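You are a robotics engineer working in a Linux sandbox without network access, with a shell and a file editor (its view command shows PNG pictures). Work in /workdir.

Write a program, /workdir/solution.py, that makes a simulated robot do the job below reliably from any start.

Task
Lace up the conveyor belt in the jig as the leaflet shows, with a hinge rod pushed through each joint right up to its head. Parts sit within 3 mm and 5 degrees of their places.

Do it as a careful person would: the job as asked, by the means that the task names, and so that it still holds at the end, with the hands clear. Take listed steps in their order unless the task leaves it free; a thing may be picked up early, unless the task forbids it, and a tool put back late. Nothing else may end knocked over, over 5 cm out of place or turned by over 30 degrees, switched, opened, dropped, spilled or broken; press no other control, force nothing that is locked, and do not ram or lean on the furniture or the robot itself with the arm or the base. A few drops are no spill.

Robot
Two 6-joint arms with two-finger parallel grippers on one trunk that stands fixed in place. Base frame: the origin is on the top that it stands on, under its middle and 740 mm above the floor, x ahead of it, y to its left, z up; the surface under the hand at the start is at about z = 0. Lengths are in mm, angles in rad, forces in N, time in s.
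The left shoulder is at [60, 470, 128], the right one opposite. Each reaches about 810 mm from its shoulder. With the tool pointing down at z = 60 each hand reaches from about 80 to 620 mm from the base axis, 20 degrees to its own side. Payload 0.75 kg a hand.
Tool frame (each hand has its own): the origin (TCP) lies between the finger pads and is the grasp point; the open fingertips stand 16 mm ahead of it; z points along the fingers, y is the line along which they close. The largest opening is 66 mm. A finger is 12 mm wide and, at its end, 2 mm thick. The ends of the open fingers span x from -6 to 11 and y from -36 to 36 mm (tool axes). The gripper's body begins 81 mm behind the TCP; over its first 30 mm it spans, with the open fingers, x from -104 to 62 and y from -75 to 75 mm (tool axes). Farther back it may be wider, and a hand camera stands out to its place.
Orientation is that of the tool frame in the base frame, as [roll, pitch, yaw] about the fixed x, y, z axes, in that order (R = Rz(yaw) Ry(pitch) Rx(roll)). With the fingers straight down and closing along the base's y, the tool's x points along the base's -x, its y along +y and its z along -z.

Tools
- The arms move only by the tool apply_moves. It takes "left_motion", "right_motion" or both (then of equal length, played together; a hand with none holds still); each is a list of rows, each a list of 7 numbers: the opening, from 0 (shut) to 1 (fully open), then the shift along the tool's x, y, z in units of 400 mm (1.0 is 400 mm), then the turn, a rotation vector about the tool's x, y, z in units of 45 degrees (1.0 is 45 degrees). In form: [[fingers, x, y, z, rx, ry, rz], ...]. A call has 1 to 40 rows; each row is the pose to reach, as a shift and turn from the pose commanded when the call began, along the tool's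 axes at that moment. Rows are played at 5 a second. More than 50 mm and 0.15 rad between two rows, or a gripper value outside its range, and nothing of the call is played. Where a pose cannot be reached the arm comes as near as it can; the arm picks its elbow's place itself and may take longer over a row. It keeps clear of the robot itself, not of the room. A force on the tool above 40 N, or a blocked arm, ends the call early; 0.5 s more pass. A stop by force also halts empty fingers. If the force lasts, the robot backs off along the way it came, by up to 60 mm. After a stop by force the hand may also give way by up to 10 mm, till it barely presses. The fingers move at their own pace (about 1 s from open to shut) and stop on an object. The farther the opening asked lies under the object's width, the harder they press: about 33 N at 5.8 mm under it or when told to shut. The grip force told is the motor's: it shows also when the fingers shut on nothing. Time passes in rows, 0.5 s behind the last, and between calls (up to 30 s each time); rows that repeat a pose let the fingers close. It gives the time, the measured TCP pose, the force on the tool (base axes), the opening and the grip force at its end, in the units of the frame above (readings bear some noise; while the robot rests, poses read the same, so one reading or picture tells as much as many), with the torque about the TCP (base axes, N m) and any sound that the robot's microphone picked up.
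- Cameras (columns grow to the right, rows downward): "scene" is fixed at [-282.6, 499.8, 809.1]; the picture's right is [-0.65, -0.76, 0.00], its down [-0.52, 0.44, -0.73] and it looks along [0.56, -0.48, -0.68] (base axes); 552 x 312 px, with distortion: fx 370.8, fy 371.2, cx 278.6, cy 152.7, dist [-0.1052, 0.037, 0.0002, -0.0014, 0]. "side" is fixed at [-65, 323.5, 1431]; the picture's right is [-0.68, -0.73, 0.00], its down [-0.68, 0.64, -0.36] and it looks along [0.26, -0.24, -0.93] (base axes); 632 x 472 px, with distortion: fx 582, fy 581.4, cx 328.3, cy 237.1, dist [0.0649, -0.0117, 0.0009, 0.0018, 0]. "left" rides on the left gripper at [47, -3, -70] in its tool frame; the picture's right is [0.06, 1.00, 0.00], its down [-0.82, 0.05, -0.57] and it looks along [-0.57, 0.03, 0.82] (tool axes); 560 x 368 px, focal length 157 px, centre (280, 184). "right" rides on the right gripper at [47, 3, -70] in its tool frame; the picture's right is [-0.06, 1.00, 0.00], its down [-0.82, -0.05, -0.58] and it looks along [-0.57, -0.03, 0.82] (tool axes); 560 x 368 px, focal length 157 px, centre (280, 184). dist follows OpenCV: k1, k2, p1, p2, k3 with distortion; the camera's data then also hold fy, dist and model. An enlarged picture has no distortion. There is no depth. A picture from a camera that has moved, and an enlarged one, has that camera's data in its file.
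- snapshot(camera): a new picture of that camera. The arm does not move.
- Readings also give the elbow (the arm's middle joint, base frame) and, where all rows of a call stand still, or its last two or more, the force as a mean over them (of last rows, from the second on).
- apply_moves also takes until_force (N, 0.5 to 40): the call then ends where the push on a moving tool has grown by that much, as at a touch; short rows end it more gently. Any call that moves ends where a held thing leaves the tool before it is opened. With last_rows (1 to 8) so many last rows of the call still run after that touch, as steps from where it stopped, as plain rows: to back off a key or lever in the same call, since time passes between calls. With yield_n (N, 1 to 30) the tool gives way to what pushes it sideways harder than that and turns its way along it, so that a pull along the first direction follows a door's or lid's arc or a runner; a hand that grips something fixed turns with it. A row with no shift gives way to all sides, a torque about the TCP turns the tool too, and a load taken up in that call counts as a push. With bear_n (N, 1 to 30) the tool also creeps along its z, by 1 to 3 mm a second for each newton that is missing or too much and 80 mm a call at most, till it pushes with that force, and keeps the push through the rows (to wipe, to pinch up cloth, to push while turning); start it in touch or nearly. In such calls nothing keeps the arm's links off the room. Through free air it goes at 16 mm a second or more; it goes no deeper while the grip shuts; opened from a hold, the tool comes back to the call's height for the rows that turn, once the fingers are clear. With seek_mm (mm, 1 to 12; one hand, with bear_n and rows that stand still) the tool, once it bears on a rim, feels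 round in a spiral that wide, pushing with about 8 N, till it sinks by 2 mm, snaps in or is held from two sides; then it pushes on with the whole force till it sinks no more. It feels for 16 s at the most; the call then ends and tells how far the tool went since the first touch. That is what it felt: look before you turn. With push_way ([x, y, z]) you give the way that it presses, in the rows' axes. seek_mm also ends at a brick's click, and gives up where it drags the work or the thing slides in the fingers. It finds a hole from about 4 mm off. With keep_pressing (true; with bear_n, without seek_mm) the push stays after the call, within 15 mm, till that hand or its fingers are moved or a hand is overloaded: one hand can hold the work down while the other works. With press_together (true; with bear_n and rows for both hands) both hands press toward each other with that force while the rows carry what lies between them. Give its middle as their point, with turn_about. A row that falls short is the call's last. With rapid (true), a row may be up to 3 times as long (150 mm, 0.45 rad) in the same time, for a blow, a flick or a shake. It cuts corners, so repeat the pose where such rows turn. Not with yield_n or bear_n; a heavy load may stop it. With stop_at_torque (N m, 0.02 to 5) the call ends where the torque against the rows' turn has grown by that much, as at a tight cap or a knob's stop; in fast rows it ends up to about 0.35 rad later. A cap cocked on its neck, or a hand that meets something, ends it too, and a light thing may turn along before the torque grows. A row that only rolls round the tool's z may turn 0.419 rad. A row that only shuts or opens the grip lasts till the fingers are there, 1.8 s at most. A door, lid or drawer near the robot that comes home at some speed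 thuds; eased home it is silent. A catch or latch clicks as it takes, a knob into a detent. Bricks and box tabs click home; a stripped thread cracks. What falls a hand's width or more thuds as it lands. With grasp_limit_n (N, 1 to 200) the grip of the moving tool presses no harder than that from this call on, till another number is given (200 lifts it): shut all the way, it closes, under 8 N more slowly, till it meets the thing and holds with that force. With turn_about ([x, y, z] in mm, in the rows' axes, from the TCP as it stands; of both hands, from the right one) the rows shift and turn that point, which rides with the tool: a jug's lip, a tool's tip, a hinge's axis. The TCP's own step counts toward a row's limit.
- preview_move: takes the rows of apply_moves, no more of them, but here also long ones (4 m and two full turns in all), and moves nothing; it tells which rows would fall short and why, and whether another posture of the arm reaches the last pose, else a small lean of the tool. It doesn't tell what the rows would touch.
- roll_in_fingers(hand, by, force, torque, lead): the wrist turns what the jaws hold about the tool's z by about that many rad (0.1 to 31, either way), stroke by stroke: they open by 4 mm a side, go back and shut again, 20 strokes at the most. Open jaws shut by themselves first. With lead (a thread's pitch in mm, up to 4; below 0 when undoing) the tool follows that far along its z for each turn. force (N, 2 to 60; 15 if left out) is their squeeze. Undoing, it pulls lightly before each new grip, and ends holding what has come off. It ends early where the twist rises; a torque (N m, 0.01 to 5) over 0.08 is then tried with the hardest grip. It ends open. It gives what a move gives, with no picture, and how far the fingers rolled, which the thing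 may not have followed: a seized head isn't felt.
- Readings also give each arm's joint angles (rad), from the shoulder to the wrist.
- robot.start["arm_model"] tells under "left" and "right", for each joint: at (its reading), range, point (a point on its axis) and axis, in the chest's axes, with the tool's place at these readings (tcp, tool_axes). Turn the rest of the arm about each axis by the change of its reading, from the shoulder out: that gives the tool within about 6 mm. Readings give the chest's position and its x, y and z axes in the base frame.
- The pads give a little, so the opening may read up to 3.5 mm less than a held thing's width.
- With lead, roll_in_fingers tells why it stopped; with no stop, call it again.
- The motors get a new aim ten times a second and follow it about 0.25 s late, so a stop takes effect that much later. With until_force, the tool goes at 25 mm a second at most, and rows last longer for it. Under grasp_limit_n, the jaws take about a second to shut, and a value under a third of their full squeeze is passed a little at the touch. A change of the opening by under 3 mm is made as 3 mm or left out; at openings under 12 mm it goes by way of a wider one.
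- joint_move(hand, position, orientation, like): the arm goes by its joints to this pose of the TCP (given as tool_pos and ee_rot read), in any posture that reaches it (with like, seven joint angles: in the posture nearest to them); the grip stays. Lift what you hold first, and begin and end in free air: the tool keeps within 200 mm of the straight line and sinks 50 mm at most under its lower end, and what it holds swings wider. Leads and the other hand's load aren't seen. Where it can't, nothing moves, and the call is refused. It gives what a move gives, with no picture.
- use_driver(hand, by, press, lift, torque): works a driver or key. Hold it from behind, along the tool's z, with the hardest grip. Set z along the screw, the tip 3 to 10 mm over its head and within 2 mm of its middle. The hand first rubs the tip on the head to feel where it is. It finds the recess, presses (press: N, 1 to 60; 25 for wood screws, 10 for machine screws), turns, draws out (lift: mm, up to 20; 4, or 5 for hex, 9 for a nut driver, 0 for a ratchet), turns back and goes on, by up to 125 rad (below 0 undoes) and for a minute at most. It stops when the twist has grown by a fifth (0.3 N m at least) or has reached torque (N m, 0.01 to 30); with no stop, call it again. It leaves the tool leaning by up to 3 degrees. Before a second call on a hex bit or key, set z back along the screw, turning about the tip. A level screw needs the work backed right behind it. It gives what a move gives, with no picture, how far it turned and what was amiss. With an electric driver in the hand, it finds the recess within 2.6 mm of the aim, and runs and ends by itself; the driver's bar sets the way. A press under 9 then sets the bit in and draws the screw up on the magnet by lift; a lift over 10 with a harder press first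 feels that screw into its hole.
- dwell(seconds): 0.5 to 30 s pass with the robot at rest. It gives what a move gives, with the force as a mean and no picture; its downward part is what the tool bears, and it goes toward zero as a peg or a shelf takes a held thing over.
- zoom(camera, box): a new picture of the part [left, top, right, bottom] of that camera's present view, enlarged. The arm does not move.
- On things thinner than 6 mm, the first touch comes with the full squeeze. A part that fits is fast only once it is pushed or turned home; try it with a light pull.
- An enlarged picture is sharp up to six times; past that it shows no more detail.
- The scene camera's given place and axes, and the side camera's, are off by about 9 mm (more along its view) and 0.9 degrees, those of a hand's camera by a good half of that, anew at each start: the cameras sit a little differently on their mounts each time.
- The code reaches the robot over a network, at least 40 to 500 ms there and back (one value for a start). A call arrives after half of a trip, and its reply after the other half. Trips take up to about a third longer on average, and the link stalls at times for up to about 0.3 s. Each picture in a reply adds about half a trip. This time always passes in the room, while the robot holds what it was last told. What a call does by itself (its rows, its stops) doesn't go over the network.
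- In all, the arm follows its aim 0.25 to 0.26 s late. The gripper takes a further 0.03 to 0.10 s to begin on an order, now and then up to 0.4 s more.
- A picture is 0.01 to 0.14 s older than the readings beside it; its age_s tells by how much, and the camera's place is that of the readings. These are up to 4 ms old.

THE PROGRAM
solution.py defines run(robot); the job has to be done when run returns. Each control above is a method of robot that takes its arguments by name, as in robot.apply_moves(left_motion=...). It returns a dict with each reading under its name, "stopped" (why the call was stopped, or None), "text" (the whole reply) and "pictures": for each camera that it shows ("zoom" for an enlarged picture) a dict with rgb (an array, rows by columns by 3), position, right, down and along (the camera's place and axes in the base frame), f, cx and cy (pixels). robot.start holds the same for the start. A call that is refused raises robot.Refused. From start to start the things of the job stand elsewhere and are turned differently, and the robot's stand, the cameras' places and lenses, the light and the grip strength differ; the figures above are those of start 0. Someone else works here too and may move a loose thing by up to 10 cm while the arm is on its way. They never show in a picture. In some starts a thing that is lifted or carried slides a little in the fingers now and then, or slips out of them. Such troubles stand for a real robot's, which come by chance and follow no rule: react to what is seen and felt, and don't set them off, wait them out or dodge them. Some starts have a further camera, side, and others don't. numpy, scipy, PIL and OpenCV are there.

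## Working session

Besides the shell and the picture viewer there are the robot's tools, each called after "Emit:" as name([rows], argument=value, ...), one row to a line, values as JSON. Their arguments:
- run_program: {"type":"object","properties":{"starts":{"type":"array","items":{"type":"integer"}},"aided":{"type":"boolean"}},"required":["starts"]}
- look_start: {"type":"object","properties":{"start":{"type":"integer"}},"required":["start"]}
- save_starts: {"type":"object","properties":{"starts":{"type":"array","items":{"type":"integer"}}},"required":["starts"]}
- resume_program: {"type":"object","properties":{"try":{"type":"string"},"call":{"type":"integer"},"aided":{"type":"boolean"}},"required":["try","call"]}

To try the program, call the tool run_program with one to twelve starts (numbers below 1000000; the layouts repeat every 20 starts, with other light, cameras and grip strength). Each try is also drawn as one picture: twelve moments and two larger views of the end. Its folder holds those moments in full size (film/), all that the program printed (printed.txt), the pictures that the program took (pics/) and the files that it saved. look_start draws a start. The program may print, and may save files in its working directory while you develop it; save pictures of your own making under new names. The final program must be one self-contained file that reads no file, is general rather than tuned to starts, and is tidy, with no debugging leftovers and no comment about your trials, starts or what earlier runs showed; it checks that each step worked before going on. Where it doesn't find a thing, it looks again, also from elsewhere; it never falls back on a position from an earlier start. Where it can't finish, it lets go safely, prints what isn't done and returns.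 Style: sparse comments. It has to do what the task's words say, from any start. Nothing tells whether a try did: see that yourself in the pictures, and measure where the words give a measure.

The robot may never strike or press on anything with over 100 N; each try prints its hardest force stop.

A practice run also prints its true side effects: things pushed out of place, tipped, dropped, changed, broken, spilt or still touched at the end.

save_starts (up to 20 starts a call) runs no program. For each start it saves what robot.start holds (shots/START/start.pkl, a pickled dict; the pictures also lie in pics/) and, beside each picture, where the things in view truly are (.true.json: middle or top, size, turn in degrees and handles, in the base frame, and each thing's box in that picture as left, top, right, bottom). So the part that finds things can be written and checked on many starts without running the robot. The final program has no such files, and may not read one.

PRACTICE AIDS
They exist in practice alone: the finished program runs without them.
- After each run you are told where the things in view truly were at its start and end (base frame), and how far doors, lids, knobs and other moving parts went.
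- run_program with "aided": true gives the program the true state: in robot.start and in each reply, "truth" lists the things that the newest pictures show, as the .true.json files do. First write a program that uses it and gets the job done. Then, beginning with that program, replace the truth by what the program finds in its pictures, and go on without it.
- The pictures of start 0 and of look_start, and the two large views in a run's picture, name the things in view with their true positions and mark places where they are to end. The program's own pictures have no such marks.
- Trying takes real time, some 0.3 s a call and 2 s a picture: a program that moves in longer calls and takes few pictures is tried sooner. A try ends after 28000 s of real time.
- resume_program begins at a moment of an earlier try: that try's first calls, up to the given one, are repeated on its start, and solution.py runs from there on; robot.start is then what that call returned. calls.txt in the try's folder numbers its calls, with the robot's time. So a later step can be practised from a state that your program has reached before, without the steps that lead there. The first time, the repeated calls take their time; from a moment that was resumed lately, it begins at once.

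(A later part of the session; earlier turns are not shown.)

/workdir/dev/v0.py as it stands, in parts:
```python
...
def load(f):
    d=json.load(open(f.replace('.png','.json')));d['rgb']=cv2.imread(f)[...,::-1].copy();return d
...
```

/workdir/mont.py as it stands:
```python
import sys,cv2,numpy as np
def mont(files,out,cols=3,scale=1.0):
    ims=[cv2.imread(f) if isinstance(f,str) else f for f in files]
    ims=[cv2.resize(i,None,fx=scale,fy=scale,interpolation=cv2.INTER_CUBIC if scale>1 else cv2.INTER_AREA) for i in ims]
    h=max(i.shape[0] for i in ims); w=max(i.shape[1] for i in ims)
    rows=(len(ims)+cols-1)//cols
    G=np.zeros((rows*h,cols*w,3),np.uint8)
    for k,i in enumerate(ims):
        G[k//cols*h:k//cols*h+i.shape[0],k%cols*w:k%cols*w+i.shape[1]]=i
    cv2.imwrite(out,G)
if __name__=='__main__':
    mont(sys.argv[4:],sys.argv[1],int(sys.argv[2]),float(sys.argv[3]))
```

Emit:
run_program(starts=[121,122,123,124,125,126,127,129,133,134])

```text
start 121: the program ran to its end; ended at 884 s after 453 calls; force stops 0; side effects: none; picture: runs/042_start121/film.png
truly, at the start (base frame, mm): flight module middle [295.0, 432.0, 26.0], turned -147.0 degrees; hinge rod middle [256.0, -262.0, 25.0], turned -11.0 degrees; flat belt module middle [175.0, 269.0, 8.0], turned 101.0 degrees; hinge rod middle [292.0, -269.0, 25.0], turned 169.0 degrees; flat belt module middle [267.0, 202.0, 8.0], turned -97.0 degrees; hinge rod middle [326.0, -275.0, 25.0], turned 169.0 degrees; flight module middle [450.0, 296.0, 26.0], turned 87.0 degrees; hinge rod middle [361.0, -282.0, 25.0], turned 169.0 degrees; flat belt module middle [357.0, 231.0, 8.0], turned -90.0 degrees; hinge rod middle [395.0, -288.0, 25.0], turned 169.0 degrees;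 rod rack middle [326.0, -276.0, 13.0], turned -101.0 degrees; probe chart middle [584.0, -855.0, 133.0], turned -90.0 degrees; leaflet middle [568.0, -78.0, 133.0], turned -92.0 degrees
truly, at the end (base frame, mm): flight module middle [368.0, 6.0, 54.0], turned 90.0 degrees; hinge rod middle [274.0, 3.0, 35.0], turned 0.0 degrees; flat belt module middle [330.0, 6.0, 36.0], turned 90.0 degrees; hinge rod middle [311.0, 3.0, 35.0], turned -180.0 degrees; flat belt module middle [292.0, 6.0, 36.0], turned -90.0 degrees; hinge rod middle [236.0, 3.0, 35.0], turned 180.0 degrees; flight module middle [255.0, 6.0, 54.0], turned 90.0 degrees; hinge rod middle [349.0, 3.0, 35.0], turned 180.0 degrees; flat belt module middle [217.0, 5.0, 36.0], turned -90.0 degrees; hinge rod middle [386.0, 2.0, 36.0], turned -180.0 degrees; rod rack middle [327.0, -276.0, 13.0], turned -101.0 degrees
Setback: the part slipped out of the hand
Setback: the part slipped out of the hand
Setback: the part slipped out of the hand
Setback: the joint is not closed
The belt is laced.

start 122: the program ran to its end; ended at 752 s after 450 calls; force stops 0; side effects: none; picture: runs/042_start122/film.png
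truly, at the start (base frame, mm): flight module middle [332.0, 437.0, 26.0], turned 32.0 degrees; hinge rod middle [264.0, -263.0, 25.0], turned -11.0 degrees; flat belt module middle [108.0, 170.0, 8.0], turned 134.0 degrees; hinge rod middle [299.0, -270.0, 25.0], turned 169.0 degrees; flat belt module middle [273.0, 232.0, 8.0], turned -76.0 degrees; hinge rod middle [334.0, -277.0, 25.0], turned 169.0 degrees; flight module middle [500.0, 220.0, 26.0], turned -92.0 degrees; hinge rod middle [368.0, -284.0, 25.0], turned 169.0 degrees; flat belt module middle [393.0, 234.0, 8.0], turned -65.0 degrees; hinge rod middle [402.0, -290.0, 25.0], turned 169.0 degrees; rod rack middle [333.0, -277.0, 13.0], turned -101.0 degrees
truly, at the end (base frame, mm): flight module middle [417.0, 6.0, 54.0], turned 90.0 degrees; hinge rod middle [284.0, 3.0, 35.0], turned -1.0 degrees; flat belt module middle [380.0, 6.0, 36.0], turned -90.0 degrees; hinge rod middle [323.0, 3.0, 35.0], turned 180.0 degrees; flat belt module middle [342.0, 6.0, 36.0], turned -90.0 degrees; hinge rod middle [361.0, 3.0, 35.0], turned 0.0 degrees; flight module middle [304.0, 6.0, 54.0], turned -91.0 degrees; hinge rod middle [399.0, 3.0, 35.0], turned 180.0 degrees; flat belt module middle [265.0, 6.0, 36.0], turned -91.0 degrees; hinge rod middle [436.0, 2.0, 36.0], turned -180.0 degrees; rod rack middle [328.0, -278.0, 13.0], turned -101.0 degrees
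Setback: the part slipped out of the hand
Setback: the part slipped out of the hand
Setback: the part slipped out of the hand
The belt is laced.

start 123: the program ran to its end; ended at 780 s after 456 calls; force stops 0; side effects: none; picture: runs/042_start123/film.png
truly, at the start (base frame, mm): flight module middle [350.0, 436.0, 26.0], turned -27.0 degrees; hinge rod middle [219.0, -227.0, 25.0], turned 11.0 degrees; flat belt module middle [176.0, -65.0, 8.0], turned 179.0 degrees; hinge rod middle [255.0, -219.0, 25.0], turned -169.0 degrees; flat belt module middle [319.0, 283.0, 8.0], turned -68.0 degrees; hinge rod middle [289.0, -213.0, 25.0], turned -169.0 degrees; flight module middle [508.0, 324.0, 26.0], turned -173.0 degrees; hinge rod middle [324.0, -206.0, 25.0], turned -169.0 degrees; flat belt module middle [41.0, 224.0, 8.0], turned -173.0 degrees; hinge rod middle [358.0, -199.0, 25.0], turned -169.0 degrees; rod rack middle [289.0, -213.0, 13.0], turned -79.0 degrees; probe chart middle [534.0, -805.0, 133.0], turned -90.0 degrees
truly, at the end (base frame, mm): flight module middle [317.0, 56.0, 54.0], turned 90.0 degrees; hinge rod middle [328.0, 38.0, 47.0], turned -2.0 degrees; flat belt module middle [176.0, -65.0, 8.0], turned 179.0 degrees; hinge rod middle [251.0, -223.0, 25.0], turned -171.0 degrees; flat belt module middle [319.0, 283.0, 8.0], turned -68.0 degrees; hinge rod middle [285.0, -214.0, 25.0], turned -171.0 degrees; flight module middle [508.0, 324.0, 26.0], turned -173.0 degrees; hinge rod middle [333.0, -63.0, 31.0], turned 50.0 degrees; flat belt module middle [41.0, 224.0, 8.0], turned -173.0 degrees; hinge rod middle [354.0, -207.0, 25.0], turned -170.0 degrees; rod rack middle [285.0, -218.0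, 13.0], turned -81.0 degrees
Setback: the part slipped out of the hand
Setback: the part is no longer where it was
Setback: the rod lies the other way round
Setback: the part is no longer where it was
Setback: no rod can be taken safely
Setback: the rod's tip did not find the bore
Setback: the rod's tip did not find the bore
Setback: the rod's tip did not find the bore
Setback: the rod's tip did not find the bore
Setback: the rod's tip did not find the bore
Setback: the bore cannot be made out
Setback: the part slipped out of the hand
Setback: the fingers did not close on the part
Setback: the part is no longer where it was
Not done: rod 1, module 2, rod 2, module 3, module 4, module 5, rod 3, rod 4, rod 5, the last check

start 124: the program ran to its end; ended at 1028 s after 583 calls; force stops 0; side effects: none; picture: runs/042_start124/film.png
truly, at the start (base frame, mm): flight module middle [294.0, 396.0, 26.0], turned 5.0 degrees; hinge rod middle [326.0, -268.0, 25.0], turned -9.0 degrees; flat belt module middle [91.0, 56.0, 8.0], turned -87.0 degrees; hinge rod middle [362.0, -273.0, 25.0], turned 171.0 degrees; flat belt module middle [424.0, -126.0, 8.0], turned -8.0 degrees; hinge rod middle [397.0, -278.0, 25.0], turned 171.0 degrees; flight module middle [556.0, 315.0, 26.0], turned 177.0 degrees; hinge rod middle [432.0, -283.0, 25.0], turned 171.0 degrees; flat belt module middle [285.0, 256.0, 8.0], turned 167.0 degrees; hinge rod middle [466.0, -288.0, 25.0], turned 171.0 degrees; rod rack middle [396.0, -279.0, 13.0], turned -99.0 degrees
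truly, at the end (base frame, mm): flight module middle [417.0, 6.0, 54.0], turned 90.0 degrees; hinge rod middle [324.0, 2.0, 35.0], turned 0.0 degrees; flat belt module middle [342.0, 6.0, 36.0], turned 90.0 degrees; hinge rod middle [361.0, 3.0, 35.0], turned 180.0 degrees; flat belt module middle [267.0, 6.0, 36.0], turned -90.0 degrees; hinge rod middle [398.0, 3.0, 35.0], turned 179.0 degrees; flight module middle [305.0, 6.0, 54.0], turned -90.0 degrees; hinge rod middle [436.0, 2.0, 36.0], turned 180.0 degrees; flat belt module middle [380.0, 6.0, 36.0], turned 90.0 degrees; hinge rod middle [285.0, 3.0, 35.0], turned 180.0 degrees; rod rack middle [393.0, -280.0, 13.0], turned -98.0 degrees
Setback: the part is no longer where it was
Setback: the part slipped out of the hand
Setback: the part slipped out of the hand
Setback: the part slipped out of the hand
Setback: the part is no longer where it was
Setback: the hand did not come down on the part
Setback: the hand did not come down on the part
Setback: the hand did not come down on the part
Setback: the hand did not come down on the part
Setback: the hand did not come down on the part
Setback: the hand did not come down on the part
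Setback: the hand did not come down on the part
Setback: the hand did not come down on the part
Setback: the hand did not come down on the part
Setback: the rod lies the other way round
The belt is laced.

start 125: the program ran to its end; ended at 839 s after 443 calls; force stops 0; side effects: none; picture: runs/042_start125/film.png
truly, at the start (base frame, mm): flight module middle [379.0, 362.0, 26.0], turned 3.0 degrees; hinge rod middle [288.0, -431.0, 25.0], turned 20.0 degrees; flat belt module middle [208.0, 236.0, 8.0], turned -81.0 degrees; hinge rod middle [322.0, -418.0, 25.0], turned -160.0 degrees; flat belt module middle [127.0, 51.0, 8.0], turned 83.0 degrees; hinge rod middle [355.0, -406.0, 25.0], turned -160.0 degrees; flight module middle [444.0, 225.0, 26.0], turned -88.0 degrees; hinge rod middle [388.0, -394.0, 25.0], turned -160.0 degrees; flat belt module middle [343.0, 165.0, 8.0], turned -73.0 degrees; hinge rod middle [421.0, -382.0, 25.0], turned -160.0 degrees; rod rack middle [355.0, -407.0, 13.0], turned -70.0 degrees; probe chart middle [584.0, -855.0, 133.0], turned -90.0 degrees
truly, at the end (base frame, mm): flight module middle [367.0, 6.0, 54.0], turned 90.0 degrees; hinge rod middle [311.0, 3.0, 35.0], turned 0.0 degrees; flat belt module middle [330.0, 6.0, 36.0], turned -90.0 degrees; hinge rod middle [234.0, 3.0, 35.0], turned 179.0 degrees; flat belt module middle [215.0, 6.0, 36.0], turned 89.0 degrees; hinge rod middle [272.0, 3.0, 35.0], turned 180.0 degrees; flight module middle [253.0, 6.0, 54.0], turned -91.0 degrees; hinge rod middle [386.0, 2.0, 36.0], turned 180.0 degrees; flat belt module middle [292.0, 6.0, 36.0], turned -90.0 degrees; hinge rod middle [348.0, 3.0, 35.0], turned 180.0 degrees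; rod rack middle [352.0, -407.0, 13.0], turned -70.0 degrees
Setback: the part slipped out of the hand
Setback: the part slipped out of the hand
Setback: the part slipped out of the hand
Setback: the part slipped out of the hand
The belt is laced.

start 126: the program ran to its end; ended at 639 s after 395 calls; force stops 0; side effects: none; picture: runs/042_start126/film.png
truly, at the start (base frame, mm): flight module middle [432.0, 466.0, 26.0], turned 121.0 degrees; hinge rod middle [281.0, -268.0, 25.0], turned 20.0 degrees; flat belt module middle [240.0, 263.0, 8.0], turned -89.0 degrees; hinge rod middle [315.0, -255.0, 25.0], turned -160.0 degrees; flat belt module middle [93.0, 167.0, 8.0], turned -95.0 degrees; hinge rod middle [348.0, -243.0, 25.0], turned -160.0 degrees; flight module middle [351.0, 224.0, 26.0], turned 107.0 degrees; hinge rod middle [381.0, -231.0, 25.0], turned -160.0 degrees; flat belt module middle [360.0, -76.0, 8.0], turned 173.0 degrees; hinge rod middle [414.0, -219.0, 25.0], turned -160.0 degrees; rod rack middle [348.0, -244.0, 13.0], turned -70.0 degrees; leaflet middle [614.0, -17.0, 133.0], turned -92.0 degrees
truly, at the end (base frame, mm): flight module middle [417.0, 56.0, 54.0], turned 90.0 degrees; hinge rod middle [278.0, -268.0, 25.0], turned 20.0 degrees; flat belt module middle [240.0, 263.0, 8.0], turned -89.0 degrees; hinge rod middle [315.0, -253.0, 29.0], turned -160.0 degrees; flat belt module middle [93.0, 167.0, 8.0], turned -95.0 degrees; hinge rod middle [344.0, -242.0, 25.0], turned 20.0 degrees; flight module middle [351.0, 224.0, 26.0], turned 107.0 degrees; hinge rod middle [378.0, -232.0, 25.0], turned -160.0 degrees; flat belt module middle [359.0, -78.0, 8.0], turned 171.0 degrees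; hinge rod middle [429.0, -15.0, 50.0], turned -25.0 degrees; rod rack middle [345.0, -245.0, 13.0], turned -70.0 degrees
Setback: the part slipped out of the hand
Setback: the part is no longer where it was
Setback: the part is no longer where it was
Setback: the part is no longer where it was
Setback: the part is no longer where it was
Setback: the part is no longer where it was
Setback: the part is no longer where it was
Setback: the part is no longer where it was
Setback: the rod's tip did not find the bore
Setback: the rod's tip did not find the bore
Setback: the bore cannot be made out
Setback: the rod's tip did not find the bore
Setback: the bore cannot be made out
Setback: the bore cannot be made out
Not done: module 1, rod 1, module 2, rod 2, module 3, module 4, module 5, rod 3, rod 4, rod 5, the last check

start 127: the program ran to its end; ended at 932 s after 649 calls; force stops 4, the hardest at 48 N; side effects: belt rod is still touched; picture: runs/042_start127/film.png
truly, at the start (base frame, mm): flight module middle [241.0, 410.0, 26.0], turned 130.0 degrees; hinge rod middle [197.0, -331.0, 25.0], turned -14.0 degrees; flat belt module middle [125.0, 100.0, 8.0], turned 29.0 degrees; hinge rod middle [232.0, -340.0, 25.0], turned 166.0 degrees; flat belt module middle [303.0, 224.0, 8.0], turned -73.0 degrees; hinge rod middle [266.0, -348.0, 25.0], turned 166.0 degrees; flight module middle [550.0, 275.0, 26.0], turned -115.0 degrees; hinge rod middle [300.0, -357.0, 25.0], turned 166.0 degrees; flat belt module middle [398.0, 175.0, 8.0], turned 90.0 degrees; hinge rod middle [334.0, -365.0, 25.0], turned 166.0 degrees; rod rack middle [265.0, -349.0, 13.0], turned -104.0 degrees
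truly, at the end (base frame, mm): flight module middle [418.0, 6.0, 54.0], turned -90.0 degrees; hinge rod middle [199.0, -325.0, 33.0], turned -14.0 degrees; flat belt module middle [342.0, 5.0, 36.0], turned 90.0 degrees; hinge rod middle [323.0, 9.0, 48.0], turned -176.0 degrees; flat belt module middle [380.0, 6.0, 36.0], turned -90.0 degrees; hinge rod middle [361.0, 3.0, 35.0], turned 180.0 degrees; flight module middle [304.0, 6.0, 54.0], turned -90.0 degrees; hinge rod middle [399.0, 3.0, 35.0], turned 0.0 degrees; flat belt module middle [266.0, 6.0, 36.0], turned 89.0 degrees; hinge rod middle [436.0, 2.0, 36.0], turned 180.0 degrees; rod rack middle [265.0, -349.0, 13.0], turned -103.0 degrees
Setback: the part slipped out of the hand
Setback: the part slipped out of the hand
Setback: the part slipped out of the hand
Setback: the right arm was stopped
Setback: the right arm was stopped
Setback: the right arm was stopped
Setback: the right arm was stopped
Setback: the rod's tip did not find the bore
Setback: the rod's tip did not find the bore
Setback: the rod's tip did not find the bore
Setback: the right arm was stopped
Setback: the right arm was stopped
Setback: the right arm was stopped
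Setback: the right arm was stopped
Setback: the right arm was stopped
Setback: the right arm was stopped
Setback: the right arm was stopped
Setback: the right arm was stopped
Setback: the right arm was stopped
Setback: the right arm was stopped
Setback: the right arm was stopped
Setback: the right arm was stopped
Setback: the right arm was stopped
Setback: the right arm was stopped
Setback: the right arm was stopped
Setback: the right arm was stopped
Setback: the right arm was stopped
Setback: the right arm was stopped
Setback: the right arm was stopped
Setback: the right arm was stopped
Not done: rod 4, rod 5, the last check, clearing the hands

start 129: the program ran to its end; ended at 783 s after 460 calls; force stops 0; side effects: none; picture: runs/042_start129/film.png
truly, at the start (base frame, mm): flight module middle [272.0, 400.0, 26.0], turned 144.0 degrees; hinge rod middle [153.0, -338.0, 25.0], turned 26.0 degrees; flat belt module middle [99.0, 128.0, 8.0], turned -158.0 degrees; hinge rod middle [185.0, -322.0, 25.0], turned -154.0 degrees; flat belt module middle [237.0, 179.0, 8.0], turned -94.0 degrees; hinge rod middle [217.0, -306.0, 25.0], turned -154.0 degrees; flight module middle [548.0, 154.0, 26.0], turned 55.0 degrees; hinge rod middle [248.0, -290.0, 25.0], turned -154.0 degrees; flat belt module middle [370.0, 174.0, 8.0], turned -107.0 degrees; hinge rod middle [279.0, -275.0, 25.0], turned -154.0 degrees; rod rack middle [216.0, -307.0, 13.0], turned -64.0 degrees; leaflet middle [571.0, -173.0, 133.0], turned -96.0 degrees
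truly, at the end (base frame, mm): flight module middle [367.0, -44.0, 54.0], turned -90.0 degrees; hinge rod middle [235.0, -47.0, 35.0], turned 0.0 degrees; flat belt module middle [217.0, -44.0, 36.0], turned -90.0 degrees; hinge rod middle [273.0, -47.0, 35.0], turned 180.0 degrees; flat belt module middle [292.0, -44.0, 36.0], turned 90.0 degrees; hinge rod middle [311.0, -47.0, 35.0], turned -180.0 degrees; flight module middle [255.0, -44.0, 54.0], turned 90.0 degrees; hinge rod middle [349.0, -47.0, 35.0], turned 0.0 degrees; flat belt module middle [330.0, -44.0, 36.0], turned -90.0 degrees; hinge rod middle [386.0, -48.0, 36.0], turned -180.0 degrees; rod rack middle [216.0, -307.0, 13.0], turned -63.0 degrees; leaflet middle [571.0, -173.0, 133.0], turned -96.0 degrees; family tray lid middle [305.0, 745.0, 14.0], turned 0.0 degrees
Setback: the part slipped out of the hand
Setback: the part slipped out of the hand
Setback: the part is no longer where it was
Setback: the part slipped out of the hand
The belt is laced.

start 133: the program ran to its end; ended at 780 s after 495 calls; force stops 0; side effects: none; picture: runs/042_start133/film.png
truly, at the start (base frame, mm): flight module middle [527.0, 392.0, 26.0], turned -81.0 degrees; hinge rod middle [198.0, -225.0, 25.0], turned -14.0 degrees; flat belt module middle [86.0, 219.0, 8.0], turned 151.0 degrees; hinge rod middle [233.0, -234.0, 25.0], turned 166.0 degrees; flat belt module middle [271.0, 241.0, 8.0], turned -88.0 degrees; hinge rod middle [267.0, -243.0, 25.0], turned 166.0 degrees; flight module middle [300.0, 418.0, 26.0], turned 73.0 degrees; hinge rod middle [301.0, -252.0, 25.0], turned 166.0 degrees; flat belt module middle [394.0, 190.0, 8.0], turned 92.0 degrees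; hinge rod middle [335.0, -260.0, 25.0], turned 166.0 degrees; rod rack middle [267.0, -243.0, 13.0], turned -104.0 degrees; family tray lid middle [355.0, 795.0, 14.0], turned 0.0 degrees
truly, at the end (base frame, mm): flight module middle [305.0, 6.0, 54.0], turned -90.0 degrees; hinge rod middle [285.0, 3.0, 35.0], turned 0.0 degrees; flat belt module middle [343.0, 6.0, 36.0], turned 90.0 degrees; hinge rod middle [324.0, 2.0, 35.0], turned -180.0 degrees; flat belt module middle [380.0, 6.0, 36.0], turned -90.0 degrees; hinge rod middle [361.0, 3.0, 35.0], turned 0.0 degrees; flight module middle [418.0, 6.0, 54.0], turned -90.0 degrees; hinge rod middle [399.0, 3.0, 35.0], turned -180.0 degrees; flat belt module middle [267.0, 6.0, 36.0], turned 90.0 degrees; hinge rod middle [436.0, 2.0, 36.0], turned -180.0 degrees; rod rack middle [264.0, -243.0, 13.0], turned -105.0 degrees
Setback: the part slipped out of the hand
Setback: the fingers did not close on the part
Setback: the fingers did not close on the part
Setback: the part is no longer where it was
Setback: the part slipped out of the hand
Setback: the part slipped out of the hand
The belt is laced.

start 134: the program ran to its end; ended at 930 s after 613 calls; force stops 4, the hardest at 46 N; side effects: none; picture: runs/042_start134/film.png
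truly, at the start (base frame, mm): flight module middle [241.0, 364.0, 26.0], turned 21.0 degrees; hinge rod middle [228.0, -395.0, 25.0], turned -31.0 degrees; flat belt module middle [135.0, 183.0, 8.0], turned -89.0 degrees; hinge rod middle [259.0, -413.0, 25.0], turned 149.0 degrees; flat belt module middle [220.0, 181.0, 8.0], turned -93.0 degrees; hinge rod middle [289.0, -431.0, 25.0], turned 149.0 degrees; flight module middle [498.0, 263.0, 26.0], turned 131.0 degrees; hinge rod middle [319.0, -449.0, 25.0], turned 149.0 degrees; flat belt module middle [319.0, 115.0, 8.0], turned -95.0 degrees; hinge rod middle [349.0, -467.0, 25.0], turned 149.0 degrees; rod rack middle [288.0, -431.0, 13.0], turned -121.0 degrees
truly, at the end (base frame, mm): flight module middle [367.0, -44.0, 54.0], turned -90.0 degrees; hinge rod middle [226.0, -392.0, 25.0], turned -31.0 degrees; flat belt module middle [135.0, 183.0, 8.0], turned -89.0 degrees; hinge rod middle [259.0, -408.0, 25.0], turned 149.0 degrees; flat belt module middle [220.0, 181.0, 8.0], turned -93.0 degrees; hinge rod middle [286.0, -428.0, 25.0], turned -31.0 degrees; flight module middle [498.0, 263.0, 26.0], turned 131.0 degrees; hinge rod middle [315.0, -447.0, 25.0], turned -31.0 degrees; flat belt module middle [319.0, 115.0, 8.0], turned -95.0 degrees; hinge rod middle [384.0, -39.0, 48.0], turned -177.0 degrees; rod rack middle [286.0, -429.0, 13.0], turned -121.0 degrees; family tray lid middle [305.0, 745.0, 14.0], turned 0.0 degrees
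Setback: the part slipped out of the hand
Setback: the right arm was stopped
Setback: the right arm was stopped
Setback: the right arm was stopped
Setback: the rod's tip did not find the bore
Setback: the rod's tip did not find the bore
Setback: the rod's tip did not find the bore
Setback: the rod's tip did not find the bore
Setback: the rod's tip did not find the bore
Setback: the rod's tip did not find the bore
Setback: the right arm was stopped
Setback: the rod's tip did not find the bore
Setback: the rod's tip did not find the bore
Setback: the rod's tip did not find the bore
Not done: module 1, rod 1, module 2, rod 2, module 3, module 4, module 5, rod 3, rod 4, rod 5, the last check
```

```bash
cd /workdir; for d in runs/0[1-4]*_start*; do if [ -f $d/log.txt ] && ! grep -q "^PLAN" $d/log.txt && grep -q "slipped out" $d/log.txt; then echo "$(basename $d) $(grep 'slipped out' $d/log.txt | cut -c9-22 | tr '\n' ' ')"; fi; done; for d in runs/037_start*; do grep -c slipped $d/printed.txt; done | tr '\n' ' '; echo; for s in 123 126 127 134; do echo == $s; grep -E "^(SETBACK|REVERSED|DROP|STOP|found|rod |width)" runs/042_start$s/log.txt | cut -c1-130 | head -40; done
```

```text
020_start12 advance (6,) t 
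020_start9 advance (7,) t 
023_start47 advance (6,) t 
024_start61 advance (7,) t 
025_start64 advance (3,) t 
026_start77 advance (3,) t 
030_start89 advance (3,) t 
030_start91 advance (3,) t 
034_start95 advance (1,) t 
035_start124 advance (5,) t 
035_start97 advance (6,) t 
036_start135 advance (6,) t 
038_start141 advance (1,) t 
038_start146 advance (1,) t 
038_start148 advance (1,) t 
039_start141 advance (1,) t 
039_start146 advance (1,) t 
039_start148 advance (1,) t advance (1,) t 
0 0 0 1 1 1 0 0 0 3 
== 123
width 17.7
rod [ 336. -279.   25.   -0.    0.  101.] 0.0 cost 4
width 4.6
DROP rod [340. -72. 100.   0.   0.  90.]
SETBACK advance (2,) the part slipped out of the hand 
found rod[332.  30.  56.  -0.  14. -89.]
rod [332.  30.  56.  -0.  14. -89.] 0.0 cost -23
found rod[333.  41.  60.   0.   4. -90.]
SETBACK advance (2,) the part is no longer where it was 
rod [333.  41.  60.   0.   4. -90.] 0.36 cost -20
REVERSED [333.  22.  66.   0.  22. -89.]
SETBACK advance (2,) the rod lies the other way round 
rod [ 335. -121.    8.   -0.  -22.   91.] 0.0 cost -42
found rod[337.  27.  36.   0.   7. -91.]
SETBACK advance (2,) the part is no longer where it was 
SETBACK advance (2,) no rod can be taken safely 
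rod [ 297. -293.   33.   -0.    2.  100.] 0.0 cost 6
width 4.6
SETBACK advance (2,) the rod's tip did not find the bore 
SETBACK advance (2,) the rod's tip did not find the bore 
SETBACK advance (2,) the rod's tip did not find the bore 
rod [ 266. -301.   34.    0.    2.  101.] 0.0 cost 4
width 4.6
SETBACK advance (2,) the rod's tip did not find the bore 
SETBACK advance (2,) the rod's tip did not find the bore 
SETBACK advance (2,) the bore cannot be made out 
rod [ 227. -307.   25.    0.   -0.  100.] 0.0 cost 6
width 4.6
DROP rod [331. -37.  95.   0.   1.  89.]
SETBACK advance (2,) the part slipped out of the hand 
found rod[325. -43.  56.   0.   1.  88.]
rod [325. -43.  56.   0.   1.  88.] 0.0 cost -55
width 10.4
SETBACK advance (2,) the fingers did not close on the part 
rod [328. -43.  48.   0.   0.  89.] 0.0 cost -28
found rod[ 294. -284.   33.    0.   -4.   98.] rod[ 364. -281.   34.    0.   -1.  100.] rod[ 261. -293.   33.    0.   -3.   97.]
SETBACK advance (2,) the part is no longer where it was 
== 126
width 17.7
rod [ 445. -292.   25.   -0.   -0.  110.] 0.0 cost 5
width 4.7
DROP rod [438. -81.  95.   1.   0.  90.]
SETBACK advance (2,) the part slipped out of the hand 
found rod[431. -47.  55.  -0.   1.  89.]
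rod [430. -47.  55.  -0.   1.  89.] 0.0 cost -54
found rod[430. -53.  56.  -0.   1.  88.]
SETBACK advance (2,) the part is no longer where it was 
rod [430. -53.  56.  -0.   1.  88.] 0.0 cost -57
found rod[431. -52.  55.  -0.   1.  89.]
SETBACK advance (2,) the part is no longer where it was 
rod [431. -52.  55.  -0.   1.  89.] 0.0 cost -56
found rod[431. -47.  55.  -0.   2.  89.]
SETBACK advance (2,) the part is no longer where it was 
rod [431. -47.  55.  -0.   2.  89.] 0.0 cost -54
found rod[431. -53.  56.  -0.   2.  89.]
SETBACK advance (2,) the part is no longer where it was 
rod [431. -53.  56.  -0.   2.  89.] 0.0 cost -57
found rod[431. -48.  55.  -0.   2.  89.]
SETBACK advance (2,) the part is no longer where it was 
rod [431. -48.  55.  -0.   2.  89.] 0.0 cost -55
found rod[387. 125.  49.  -0.  -0. 180.]
SETBACK advance (2,) the part is no longer where it was 
rod [387. 125.  49.  -0.  -0. 180.] -0.72 cost -32
found rod[ 377. -318.   25.   -0.   -0.  110.] rod[ 344. -330.   25.   -0.    0.  110.] rod[ 310. -343.   25.   -0.    0.  110.]
SETBACK advance (2,) the part is no longer where it was 
rod [ 377. -318.   25.   -0.   -0.  110.] 0.0 cost 6
width 4.7
SETBACK advance (2,) the rod's tip did not find the bore 
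SETBACK advance (2,) the rod's tip did not find the bore 
SETBACK advance (2,) the bore cannot be made out 
rod [ 343. -331.   25.    0.    0.  110.] 0.0 cost 6
width 4.7
SETBACK advance (2,) the rod's tip did not find the bore 
SETBACK advance (2,) the bore cannot be made out 
SETBACK advance (2,) the bore cannot be made out 
== 127
width 17.6
rod [ 317. -445.   25.   -0.   -0.   76.] 0.0 cost 6
width 4.6
width 17.6
rod [ 283. -435.   25.   -0.   -0.   76.] 0.0 cost 6
width 4.6
DROP rod [ 389. -110.   92.    1.    1.   88.]
SETBACK advance (4,) the part slipped out of the hand 
found rod[ 381. -115.   50.   -0.    0.   90.]
rod [ 381. -115.   50.   -0.    0.   90.] 0.0 cost -59
width 4.6
width 17.6
width 17.6
width 17.6
DROP flat [272.  33.  92.   0.   0.  -1.]
SETBACK advance (7,) the part slipped out of the hand 
found flat[272.  25.  40.  -6.  14. 164.]
width 17.4
rod [ 249. -427.   25.    0.    0.   76.] 0.0 cost 6
width 4.6
rod [ 215. -418.   25.    0.    0.   76.] 0.0 cost 8
width 4.6
DROP rod [327. -68.  96.   1.   1.  89.]
SETBACK advance (9,) the part slipped out of the hand 
found rod[326. -68.  47.   0.   0.  89.]
rod [326. -68.  47.   0.   0.  89.] 0.0 cost -14
STOP 339 stopped in row 7 (right hand): the force on the tool passed its limit at 43 N (the readings are from after the stop); the
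SETBACK advance (9,) the right arm was stopped 
rod [325. -68.  50.   0.   1.  89.] 0.0 cost -7
STOP 351 stopped in row 7 (right hand): the force on the tool passed its limit at 48 N (the readings are from after the stop); the
SETBACK advance (9,) the right arm was stopped 
rod [325. -68.  50.   0.   1.  89.] 0.0 cost 4
STOP 362 stopped in row 7 (right hand): the force on the tool passed its limit at 42 N (the readings are from after the stop); the
SETBACK advance (9,) the right arm was stopped 
rod [325. -68.  50.   0.   1.  89.] 0.0 cost 16
STOP 373 stopped in row 7 (right hand): the force on the tool passed its limit at 43 N (the readings are from after the stop); the
SETBACK advance (9,) the right arm was stopped 
rod [ 180. -408.   25.   -0.   -0.   76.] 0.54 cost 17
width 4.6
SETBACK advance (9,) the rod's tip did not find the bore 
== 134
width 17.7
rod [ 307. -534.   25.    0.    0.   59.] 0.0 cost 5
width 4.6
DROP rod [ 384. -120.   97.    0.    0.   90.]
SETBACK advance (2,) the part slipped out of the hand 
found rod[ 385. -123.   53.    0.   -1.   89.]
rod [ 385. -123.   53.    0.   -1.   89.] 0.0 cost -31
STOP 74 stopped in row 8 (right hand): the force on the tool passed its limit at 43 N (the readings are from after the stop); the 
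SETBACK advance (2,) the right arm was stopped 
rod [ 385. -121.   52.    0.    1.   90.] 0.0 cost -16
STOP 86 stopped in row 7 (right hand): the force on the tool passed its limit at 46 N (the readings are from after the stop); the 
SETBACK advance (2,) the right arm was stopped 
rod [ 385. -121.   51.    0.    1.   90.] 0.0 cost -1
STOP 97 stopped in row 7 (right hand): the force on the tool passed its limit at 44 N (the readings are from after the stop); the 
SETBACK advance (2,) the right arm was stopped 
rod [ 281. -518.   25.   -0.   -0.   59.] 0.0 cost 5
width 4.6
SETBACK advance (2,) the rod's tip did not find the bore 
SETBACK advance (2,) the rod's tip did not find the bore 
SETBACK advance (2,) the rod's tip did not find the bore 
rod [ 251. -500.   25.    0.    0.   59.] 0.0 cost 6
width 4.6
SETBACK advance (2,) the rod's tip did not find the bore 
SETBACK advance (2,) the rod's tip did not find the bore 
SETBACK advance (2,) the rod's tip did not find the bore 
rod [ 385. -120.   51.    0.    1.   90.] 0.0 cost 13
STOP 445 stopped in row 7 (right hand): the force on the tool passed its limit at 46 N (the readings are from after the stop); the
SETBACK advance (2,) the right arm was stopped 
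rod [ 221. -482.   25.    0.    0.   60.] 0.0 cost 12
width 4.6
SETBACK advance (2,) the rod's tip did not find the bore 
SETBACK advance (2,) the rod's tip did not find the bore 
SETBACK advance (2,) the rod's tip did not find the bore 
```

```bash
cd /workdir; grep -n -A28 "^DROP" runs/042_start126/log.txt | grep -v ^..-route | cut -c1-170 | head -34; echo; grep -n -A16 "^DROP" runs/042_start134/log.txt | cut -c1-170 | head -24;  grep -n -B6 "^STOP 339" runs/042_start127/log.txt | cut -c1-170; tail -5 runs/042_start127/log.txt | cut -c1-300; grep -E "^STOP" runs/042_start127/log.txt | sed -n '5,7p' | cut -c1-400
```

```text
53:DROP rod [438. -81.  95.   1.   0.  90.]
54-SETBACK advance (2,) the part slipped out of the hand 
56-  [20] call 57 r flat:0.91/164/s0.6 flight1:0.97/47/s1.2 end0:0.88/11/s0.5 flight:0.98/25/s1.0 flat:0.96/20/s1.1 rod*:0.22/18/s0.9
58-  [21] call 59 r flat:0.92/118/s0.7 flight1:0.73/25/s1.6 flight1*:0.73/25/s1.6 end0:0.76/11/s0.6 rod:1.00/64/s0.5 rod:0.99/80/s0.2 rod:1.00/97/s0.7 rod:0.94/102/s0.9 f
60-  [22] call 61 r flat:0.95/134/s0.8 flight1:0.74/15/s1.5 flight1*:0.74/15/s1.4 rod:1.00/76/s0.8 flat:1.00/25/s0.4 rod*:0.33/25/s0.3
62-  [23] call 63 r flat:0.96/130/s0.7 flight1:0.81/29/s0.9 end0:0.93/8/s0.6 flight:0.90/22/s0.7 flat:1.00/26/s0.7 rod*:0.21/14/s0.6
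64-  [24] call 65 r rod:1.00/68/s0.2 flat:0.80/61/s1.2 rod:0.98/57/s0.4 rod:0.90/42/s0.8 rod:1.00/31/s1.2 flight1:0.97/26/s0.6 end0:1.00/9/s0.3 flight:0.96/20/s0.4 rod*:0
65-found rod[431. -47.  55.  -0.   1.  89.]
68-  [25] call 68 l flight1:0.90/80/s0.5 end0:0.95/11/s0.4 flat:0.90/74/s1.0 flight:1.00/64/s0.6 flat:0.97/34/s0.2 rod:0.89/62/s0.8
69-joint 1 [0.3 1.1 0. ]
71-rod [430. -47.  55.  -0.   1.  89.] 0.0 cost -54
73-  [26] call 71 r rod:0.34/8/s1.5 rod*:0.14/5/s4.2 flat:0.92/196/s1.2 flight1:1.00/55/s1.1 end0:0.88/13/s0.5 flight:0.89/18/s0.4
75-  [27] call 74 r flat:0.93/170/s0.3 flight1:0.93/45/s0.5 end0:0.81/10/s0.4 flight:0.87/24/s0.5 flat:1.00/24/s0.5 rod*:0.24/18/s0.7
77-  [28] call 76 r flat:0.92/136/s0.7 flight1:0.84/41/s1.4 end0:0.56/9/s0.4 end0*:0.56/9/s0.4 flat:1.00/19/s0.5 flat:0.93/40/s1.1
79-  [29] call 78 r flat:0.94/139/s0.8 flight1:0.84/25/s1.4 flat:0.98/39/s1.1
81-  [30] call 80 r flat:0.96/135/s0.8 flight1:0.92/34/s0.7 end0:0.76/7/s0.5 flight:0.92/29/s0.6 flat:1.00/28/s0.4

51:DROP rod [ 384. -120.   97.    0.    0.   90.]
52-SETBACK advance (2,) the part slipped out of the hand 
53-route [0.3]
54-  [19] call 56 r flight1:0.92/72/s0.6 flat:0.98/38/s1.0 flight:0.96/44/s0.7
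55-route [-1.2  0.3]
56-  [20] call 59 r end0:0.57/17/s2.0 end0*:0.57/17/s2.0 flight1:0.94/71/s1.2 flat:0.86/24/s1.2 flat:0.86/39/s1.0 flight:0.79/49/s1.3 flat:0.94/39/s0.8 rod*:0.94/95/s0.3
57-found rod[ 385. -123.   53.    0.   -1.   89.]
58-route [0.3]
59-route [8.2]
60-  [21] call 63 l flight1:0.85/66/s0.4 end0:0.63/7/s0.1 end0*:0.15/9/s12.8 flat:0.96/91/s0.7 rod:1.00/10/s1.1
61-joint 1 [-1.  -0.1 -0.2]
62-route [8.3]
63-rod [ 385. -123.   53.    0.   -1.   89.] 0.0 cost -31
64-route [37.4]
65-  [22] call 66 r rod:0.89/26/s0.8 flight1:0.96/62/s3.6 end0:1.00/16/s0.3 flat:1.00/18/s0.5 flight:0.98/13/s0.2
66-way 0.87/25 0.68/18
67-route [12.3]
369-way 1.00/33 0.66/24
370-route [42.1]
371-  [101] call 336 r rod:0.96/82/s0.9 flight4:0.97/23/s1.3 flat3:1.00/16/s0.4 flat5:0.92/51/s1.4 end0:1.00/10/s0.4
372-way 0.95/80 0.77/69
373-  [102] call 338 r rod:0.91/80/s0.5 flight4:1.00/32/s1.3 flat3:1.00/18/s0.4 flat5:0.92/56/s1.0 end0:0.93/12/s1.3
374-way 0.90/79 0.70/67
375:STOP 339 stopped in row 7 (right hand): the force on the tool passed its limit at 43 N (the readings are from after the stop); the commanded pose is now the measured 
left_grasp_force: 0.2
left_joint angles: [0.44, -0.318, 0.0, 1.752, -0.199, 1.791, -1.133]
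left_elbow: [26.9, 486.0, 431.9]
rig
SETBACK leave () the right arm was stopped 
STOP 540 None time_s: 813.1
STOP 545 None time_s: 818.6
STOP 550 None time_s: 824.0
```

```bash
cd /workdir; python mont.py /tmp/m.jpg 2 1.0 runs/042_start126/v024.jpg runs/042_start126/v026.jpg runs/042_start127/v102.jpg runs/042_start134/v022.jpg; grep -n -A32 "^STOP 540" runs/042_start127/log.txt | cut -c1-330 | head -24; grep -n -B8 "^STOP 540" runs/042_start127/log.txt | cut -c1-200
```

```text
647:STOP 540 None time_s: 813.1
648-left_tool_pos: [296.3, 401.6, 276.8]
649-left_ee_rot: [3.131, -0.213, 1.608]
650-left_ft_force: [0.4, -0.3, -0.1]
651-left_moment: [-0.02, 0.0, 0.01]
652-left_grip_width: 32.5
653-left_grasp_force: 0.0
654-left_joint angles: [0.44, -0.318, 0.0, 1.752, -0.199, 1.791, -1.133]
655-left_elbow: [26.9, 486.0, 431.9]
656-ri
657-SETBACK advance (9,) the right arm was stopped 
658-route [16.9]
659-  [162] call 544 r flight4:1.00/16/s0.5
660-STOP 545 None time_s: 818.6
661-left_tool_pos: [296.2, 401.6, 276.8]
662-left_ee_rot: [3.131, -0.213, 1.608]
663-left_ft_force: [0.3, -1.2, 0.3]
664-left_moment: [0.02, 0.01, 0.0]
665-left_grip_width: 32.5
666-left_grasp_force: 0.1
667-left_joint angles: [0.44, -0.318, 0.0, 1.752, -0.199, 1.791, -1.133]
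668-left_elbow: [26.9, 486.0, 431.9]
669-righ
670-SETBACK advance (9,) the right arm was stopped 
639-first [ 7.6 -0.4  0.3] [-5.1, -5.6, -1.1]
640-  [160] call 534 r
641-mouth 0.82 -6.75 -5.25
642-stripe 0.343
643-REAIM
644-SETBACK advance (9,) the rod's tip did not find the bore 
645-route [11.4]
646-  [161] call 539 r flight4:1.00/16/s0.6
647:STOP 540 None time_s: 813.1
```

View /tmp/m.jpg

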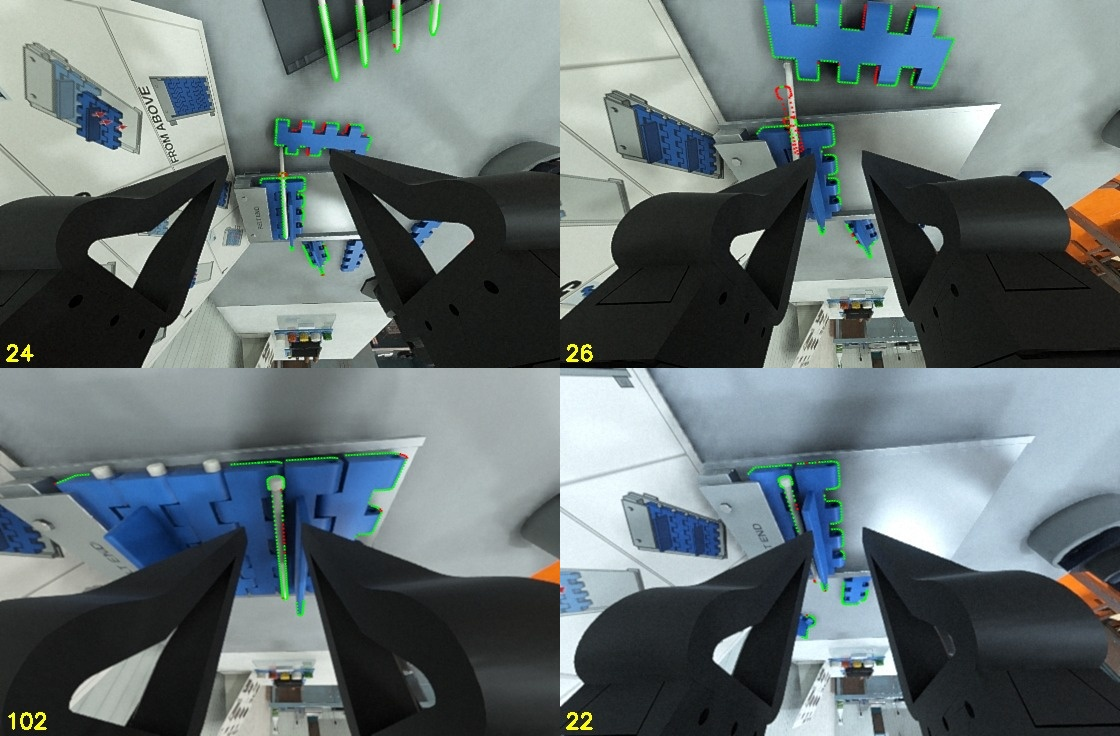

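```bash
cd /workdir; python - <<'E'
import pickle,numpy as np
R,L=pickle.load(open('runs/042_start127/rec.pkl','rb'))
for i in range(537,546):
    n,kw,r=R[i]
    t=r['text']; print(i,n,len(kw.get('right_motion',[])),r['right_tool_pos'],r['right_joint angles'],r['right_grip_width'], t[t.find('chest axes'):][70:500].replace('\n',' | '))
print(R[-1][0],R[-1][2]['right_tool_pos'],R[-1][2]['text'][-400:])
E
sed -n 657,720p runs/042_start127/log.txt | grep -E "^(route|SETBACK|  \[)" | cut -c1-150
```

```text
537 apply_moves 6 [323.0, -229.2, 93.5] [0.7, 0.063, 0.0, 1.96, 0.082, 1.077, -0.831] 4.6 so far: 4, the hardest at 48 N
538 apply_moves 13 [185.1, -387.3, 77.2] [0.494, -0.646, 0.0, 2.655, 0.075, 1.08, -0.81] 4.6 so far: 4, the hardest at 48 N
SETBACK advance (9,) the right arm was stopped 
route [16.9]
  [162] call 544 r flight4:1.00/16/s0.5
SETBACK advance (9,) the right arm was stopped 
route [15.8]
  [163] call 549 r flight4:1.00/18/s0.5
SETBACK advance (9,) the right arm was stopped 
route [16.7]
  [164] call 554 r flight4:1.00/17/s0.4
SETBACK advance (9,) the right arm was stopped 
route [15.4]
  [165] call 559 r flight4:1.00/16/s0.4
SETBACK advance (9,) the right arm was stopped 
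route [15.2]
  [166] call 564 r flight4:1.00/16/s0.4Traceback (most recent call last):
  File "<stdin>", line 5, in <module>
KeyError: 'right_tool_pos'
```

```bash
cd /workdir; python - <<'E'
import pickle,numpy as np
R,L=pickle.load(open('runs/042_start127/rec.pkl','rb'))
for i in list(range(540,546))+[len(R)-1]:
    n,kw,r=R[i]
    t=r['text']; k=t.find('short'); print(i,n,len(kw.get('right_motion',[])),r.get('right_tool_pos'),r.get('right_joint angles'),r.get('right_grip_width'), r.get('right_ft_force'), t[max(0,k-200):k+300].replace('\n',' | ') if k>0 else '')
E
```

```text
540 apply_moves 5 [184.3, -387.0, 50.3] [0.501, -0.578, 0.0, 2.719, 0.08, 0.949, -0.81] 4.6 [1.0, -0.1, 3.4] gles: [0.501, -0.578, 0.0, 2.719, 0.08, 0.949, -0.81] | right_elbow: [-39.9, -525.1, 411.9] | right hand out of reach, approached as far as the arm can: row 4 (row 4: the arm would meet the robot's body; short by 4.0 mm and 0.0 rad) | right joints allow a turn about the tool's z of: [1.222, 0.0] | chest position: [-0.2, 0.1, 127.9] | chest axes: [[1.0, 0.0, 0.0], [0.0, 1.0, 0.0], [0.0, 0.0, 1.0]] | stops so far: 4, the hardest at 48 N
541 apply_moves 6 [181.6, -387.5, 91.6] [0.504, -0.695, 0.0, 2.627, 0.073, 1.15, -0.792] 4.6 [0.4, -2.4, -4.0] 
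542 joint_move 0 [183.4, -386.7, 91.6] [0.504, -0.695, 0.0, 2.627, 0.073, 1.141, -0.792] 4.6 [0.9, 0.1, 0.2] 
543 apply_moves 4 [185.3, -387.5, 75.3] [0.496, -0.63, 0.0, 2.655, 0.073, 1.077, -0.803] 4.6 [1.4, 0.2, 2.8] 
544 snapshot 0 None None None None 
545 apply_moves 5 [183.7, -388.1, 51.7] [0.499, -0.578, 0.0, 2.714, 0.077, 0.963, -0.803] 4.6 [2.1, -0.2, 2.6] es: [0.499, -0.578, 0.0, 2.714, 0.077, 0.963, -0.803] | right_elbow: [-39.9, -525.2, 411.8] | right hand out of reach, approached as far as the arm can: row 4 (row 4: the arm would meet the robot's body; short by 6.0 mm and 0.0 rad) | right joints allow a turn about the tool's z of: [1.396, 0.0] | chest position: [-0.2, 0.1, 127.9] | chest axes: [[1.0, 0.0, 0.0], [0.0, 1.0, 0.0], [0.0, 0.0, 1.0]] | stops so far: 4, the hardest at 48 N
649 apply_moves 4 [185.5, -382.1, 44.3] [0.52, -0.522, 0.0, 2.714, 0.087, 0.918, -0.791] 4.6 [0.2, 1.2, 2.5] les: [0.52, -0.522, 0.0, 2.714, 0.087, 0.918, -0.791] | right_elbow: [-25.0, -519.0, 418.1] | right hand out of reach, approached as far as the arm can: row 2 (row 2: the arm would meet the robot's body; short by 7.0 mm and 0.0 rad) | right joints allow a turn about the tool's z of: [1.222, 0.0] | chest position: [-0.2, 0.1, 127.9] | chest axes: [[1.0, 0.0, 0.0], [0.0, 1.0, 0.0], [0.0, 0.0, 1.0]] | stops so far: 4, the hardest at 48 N
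```

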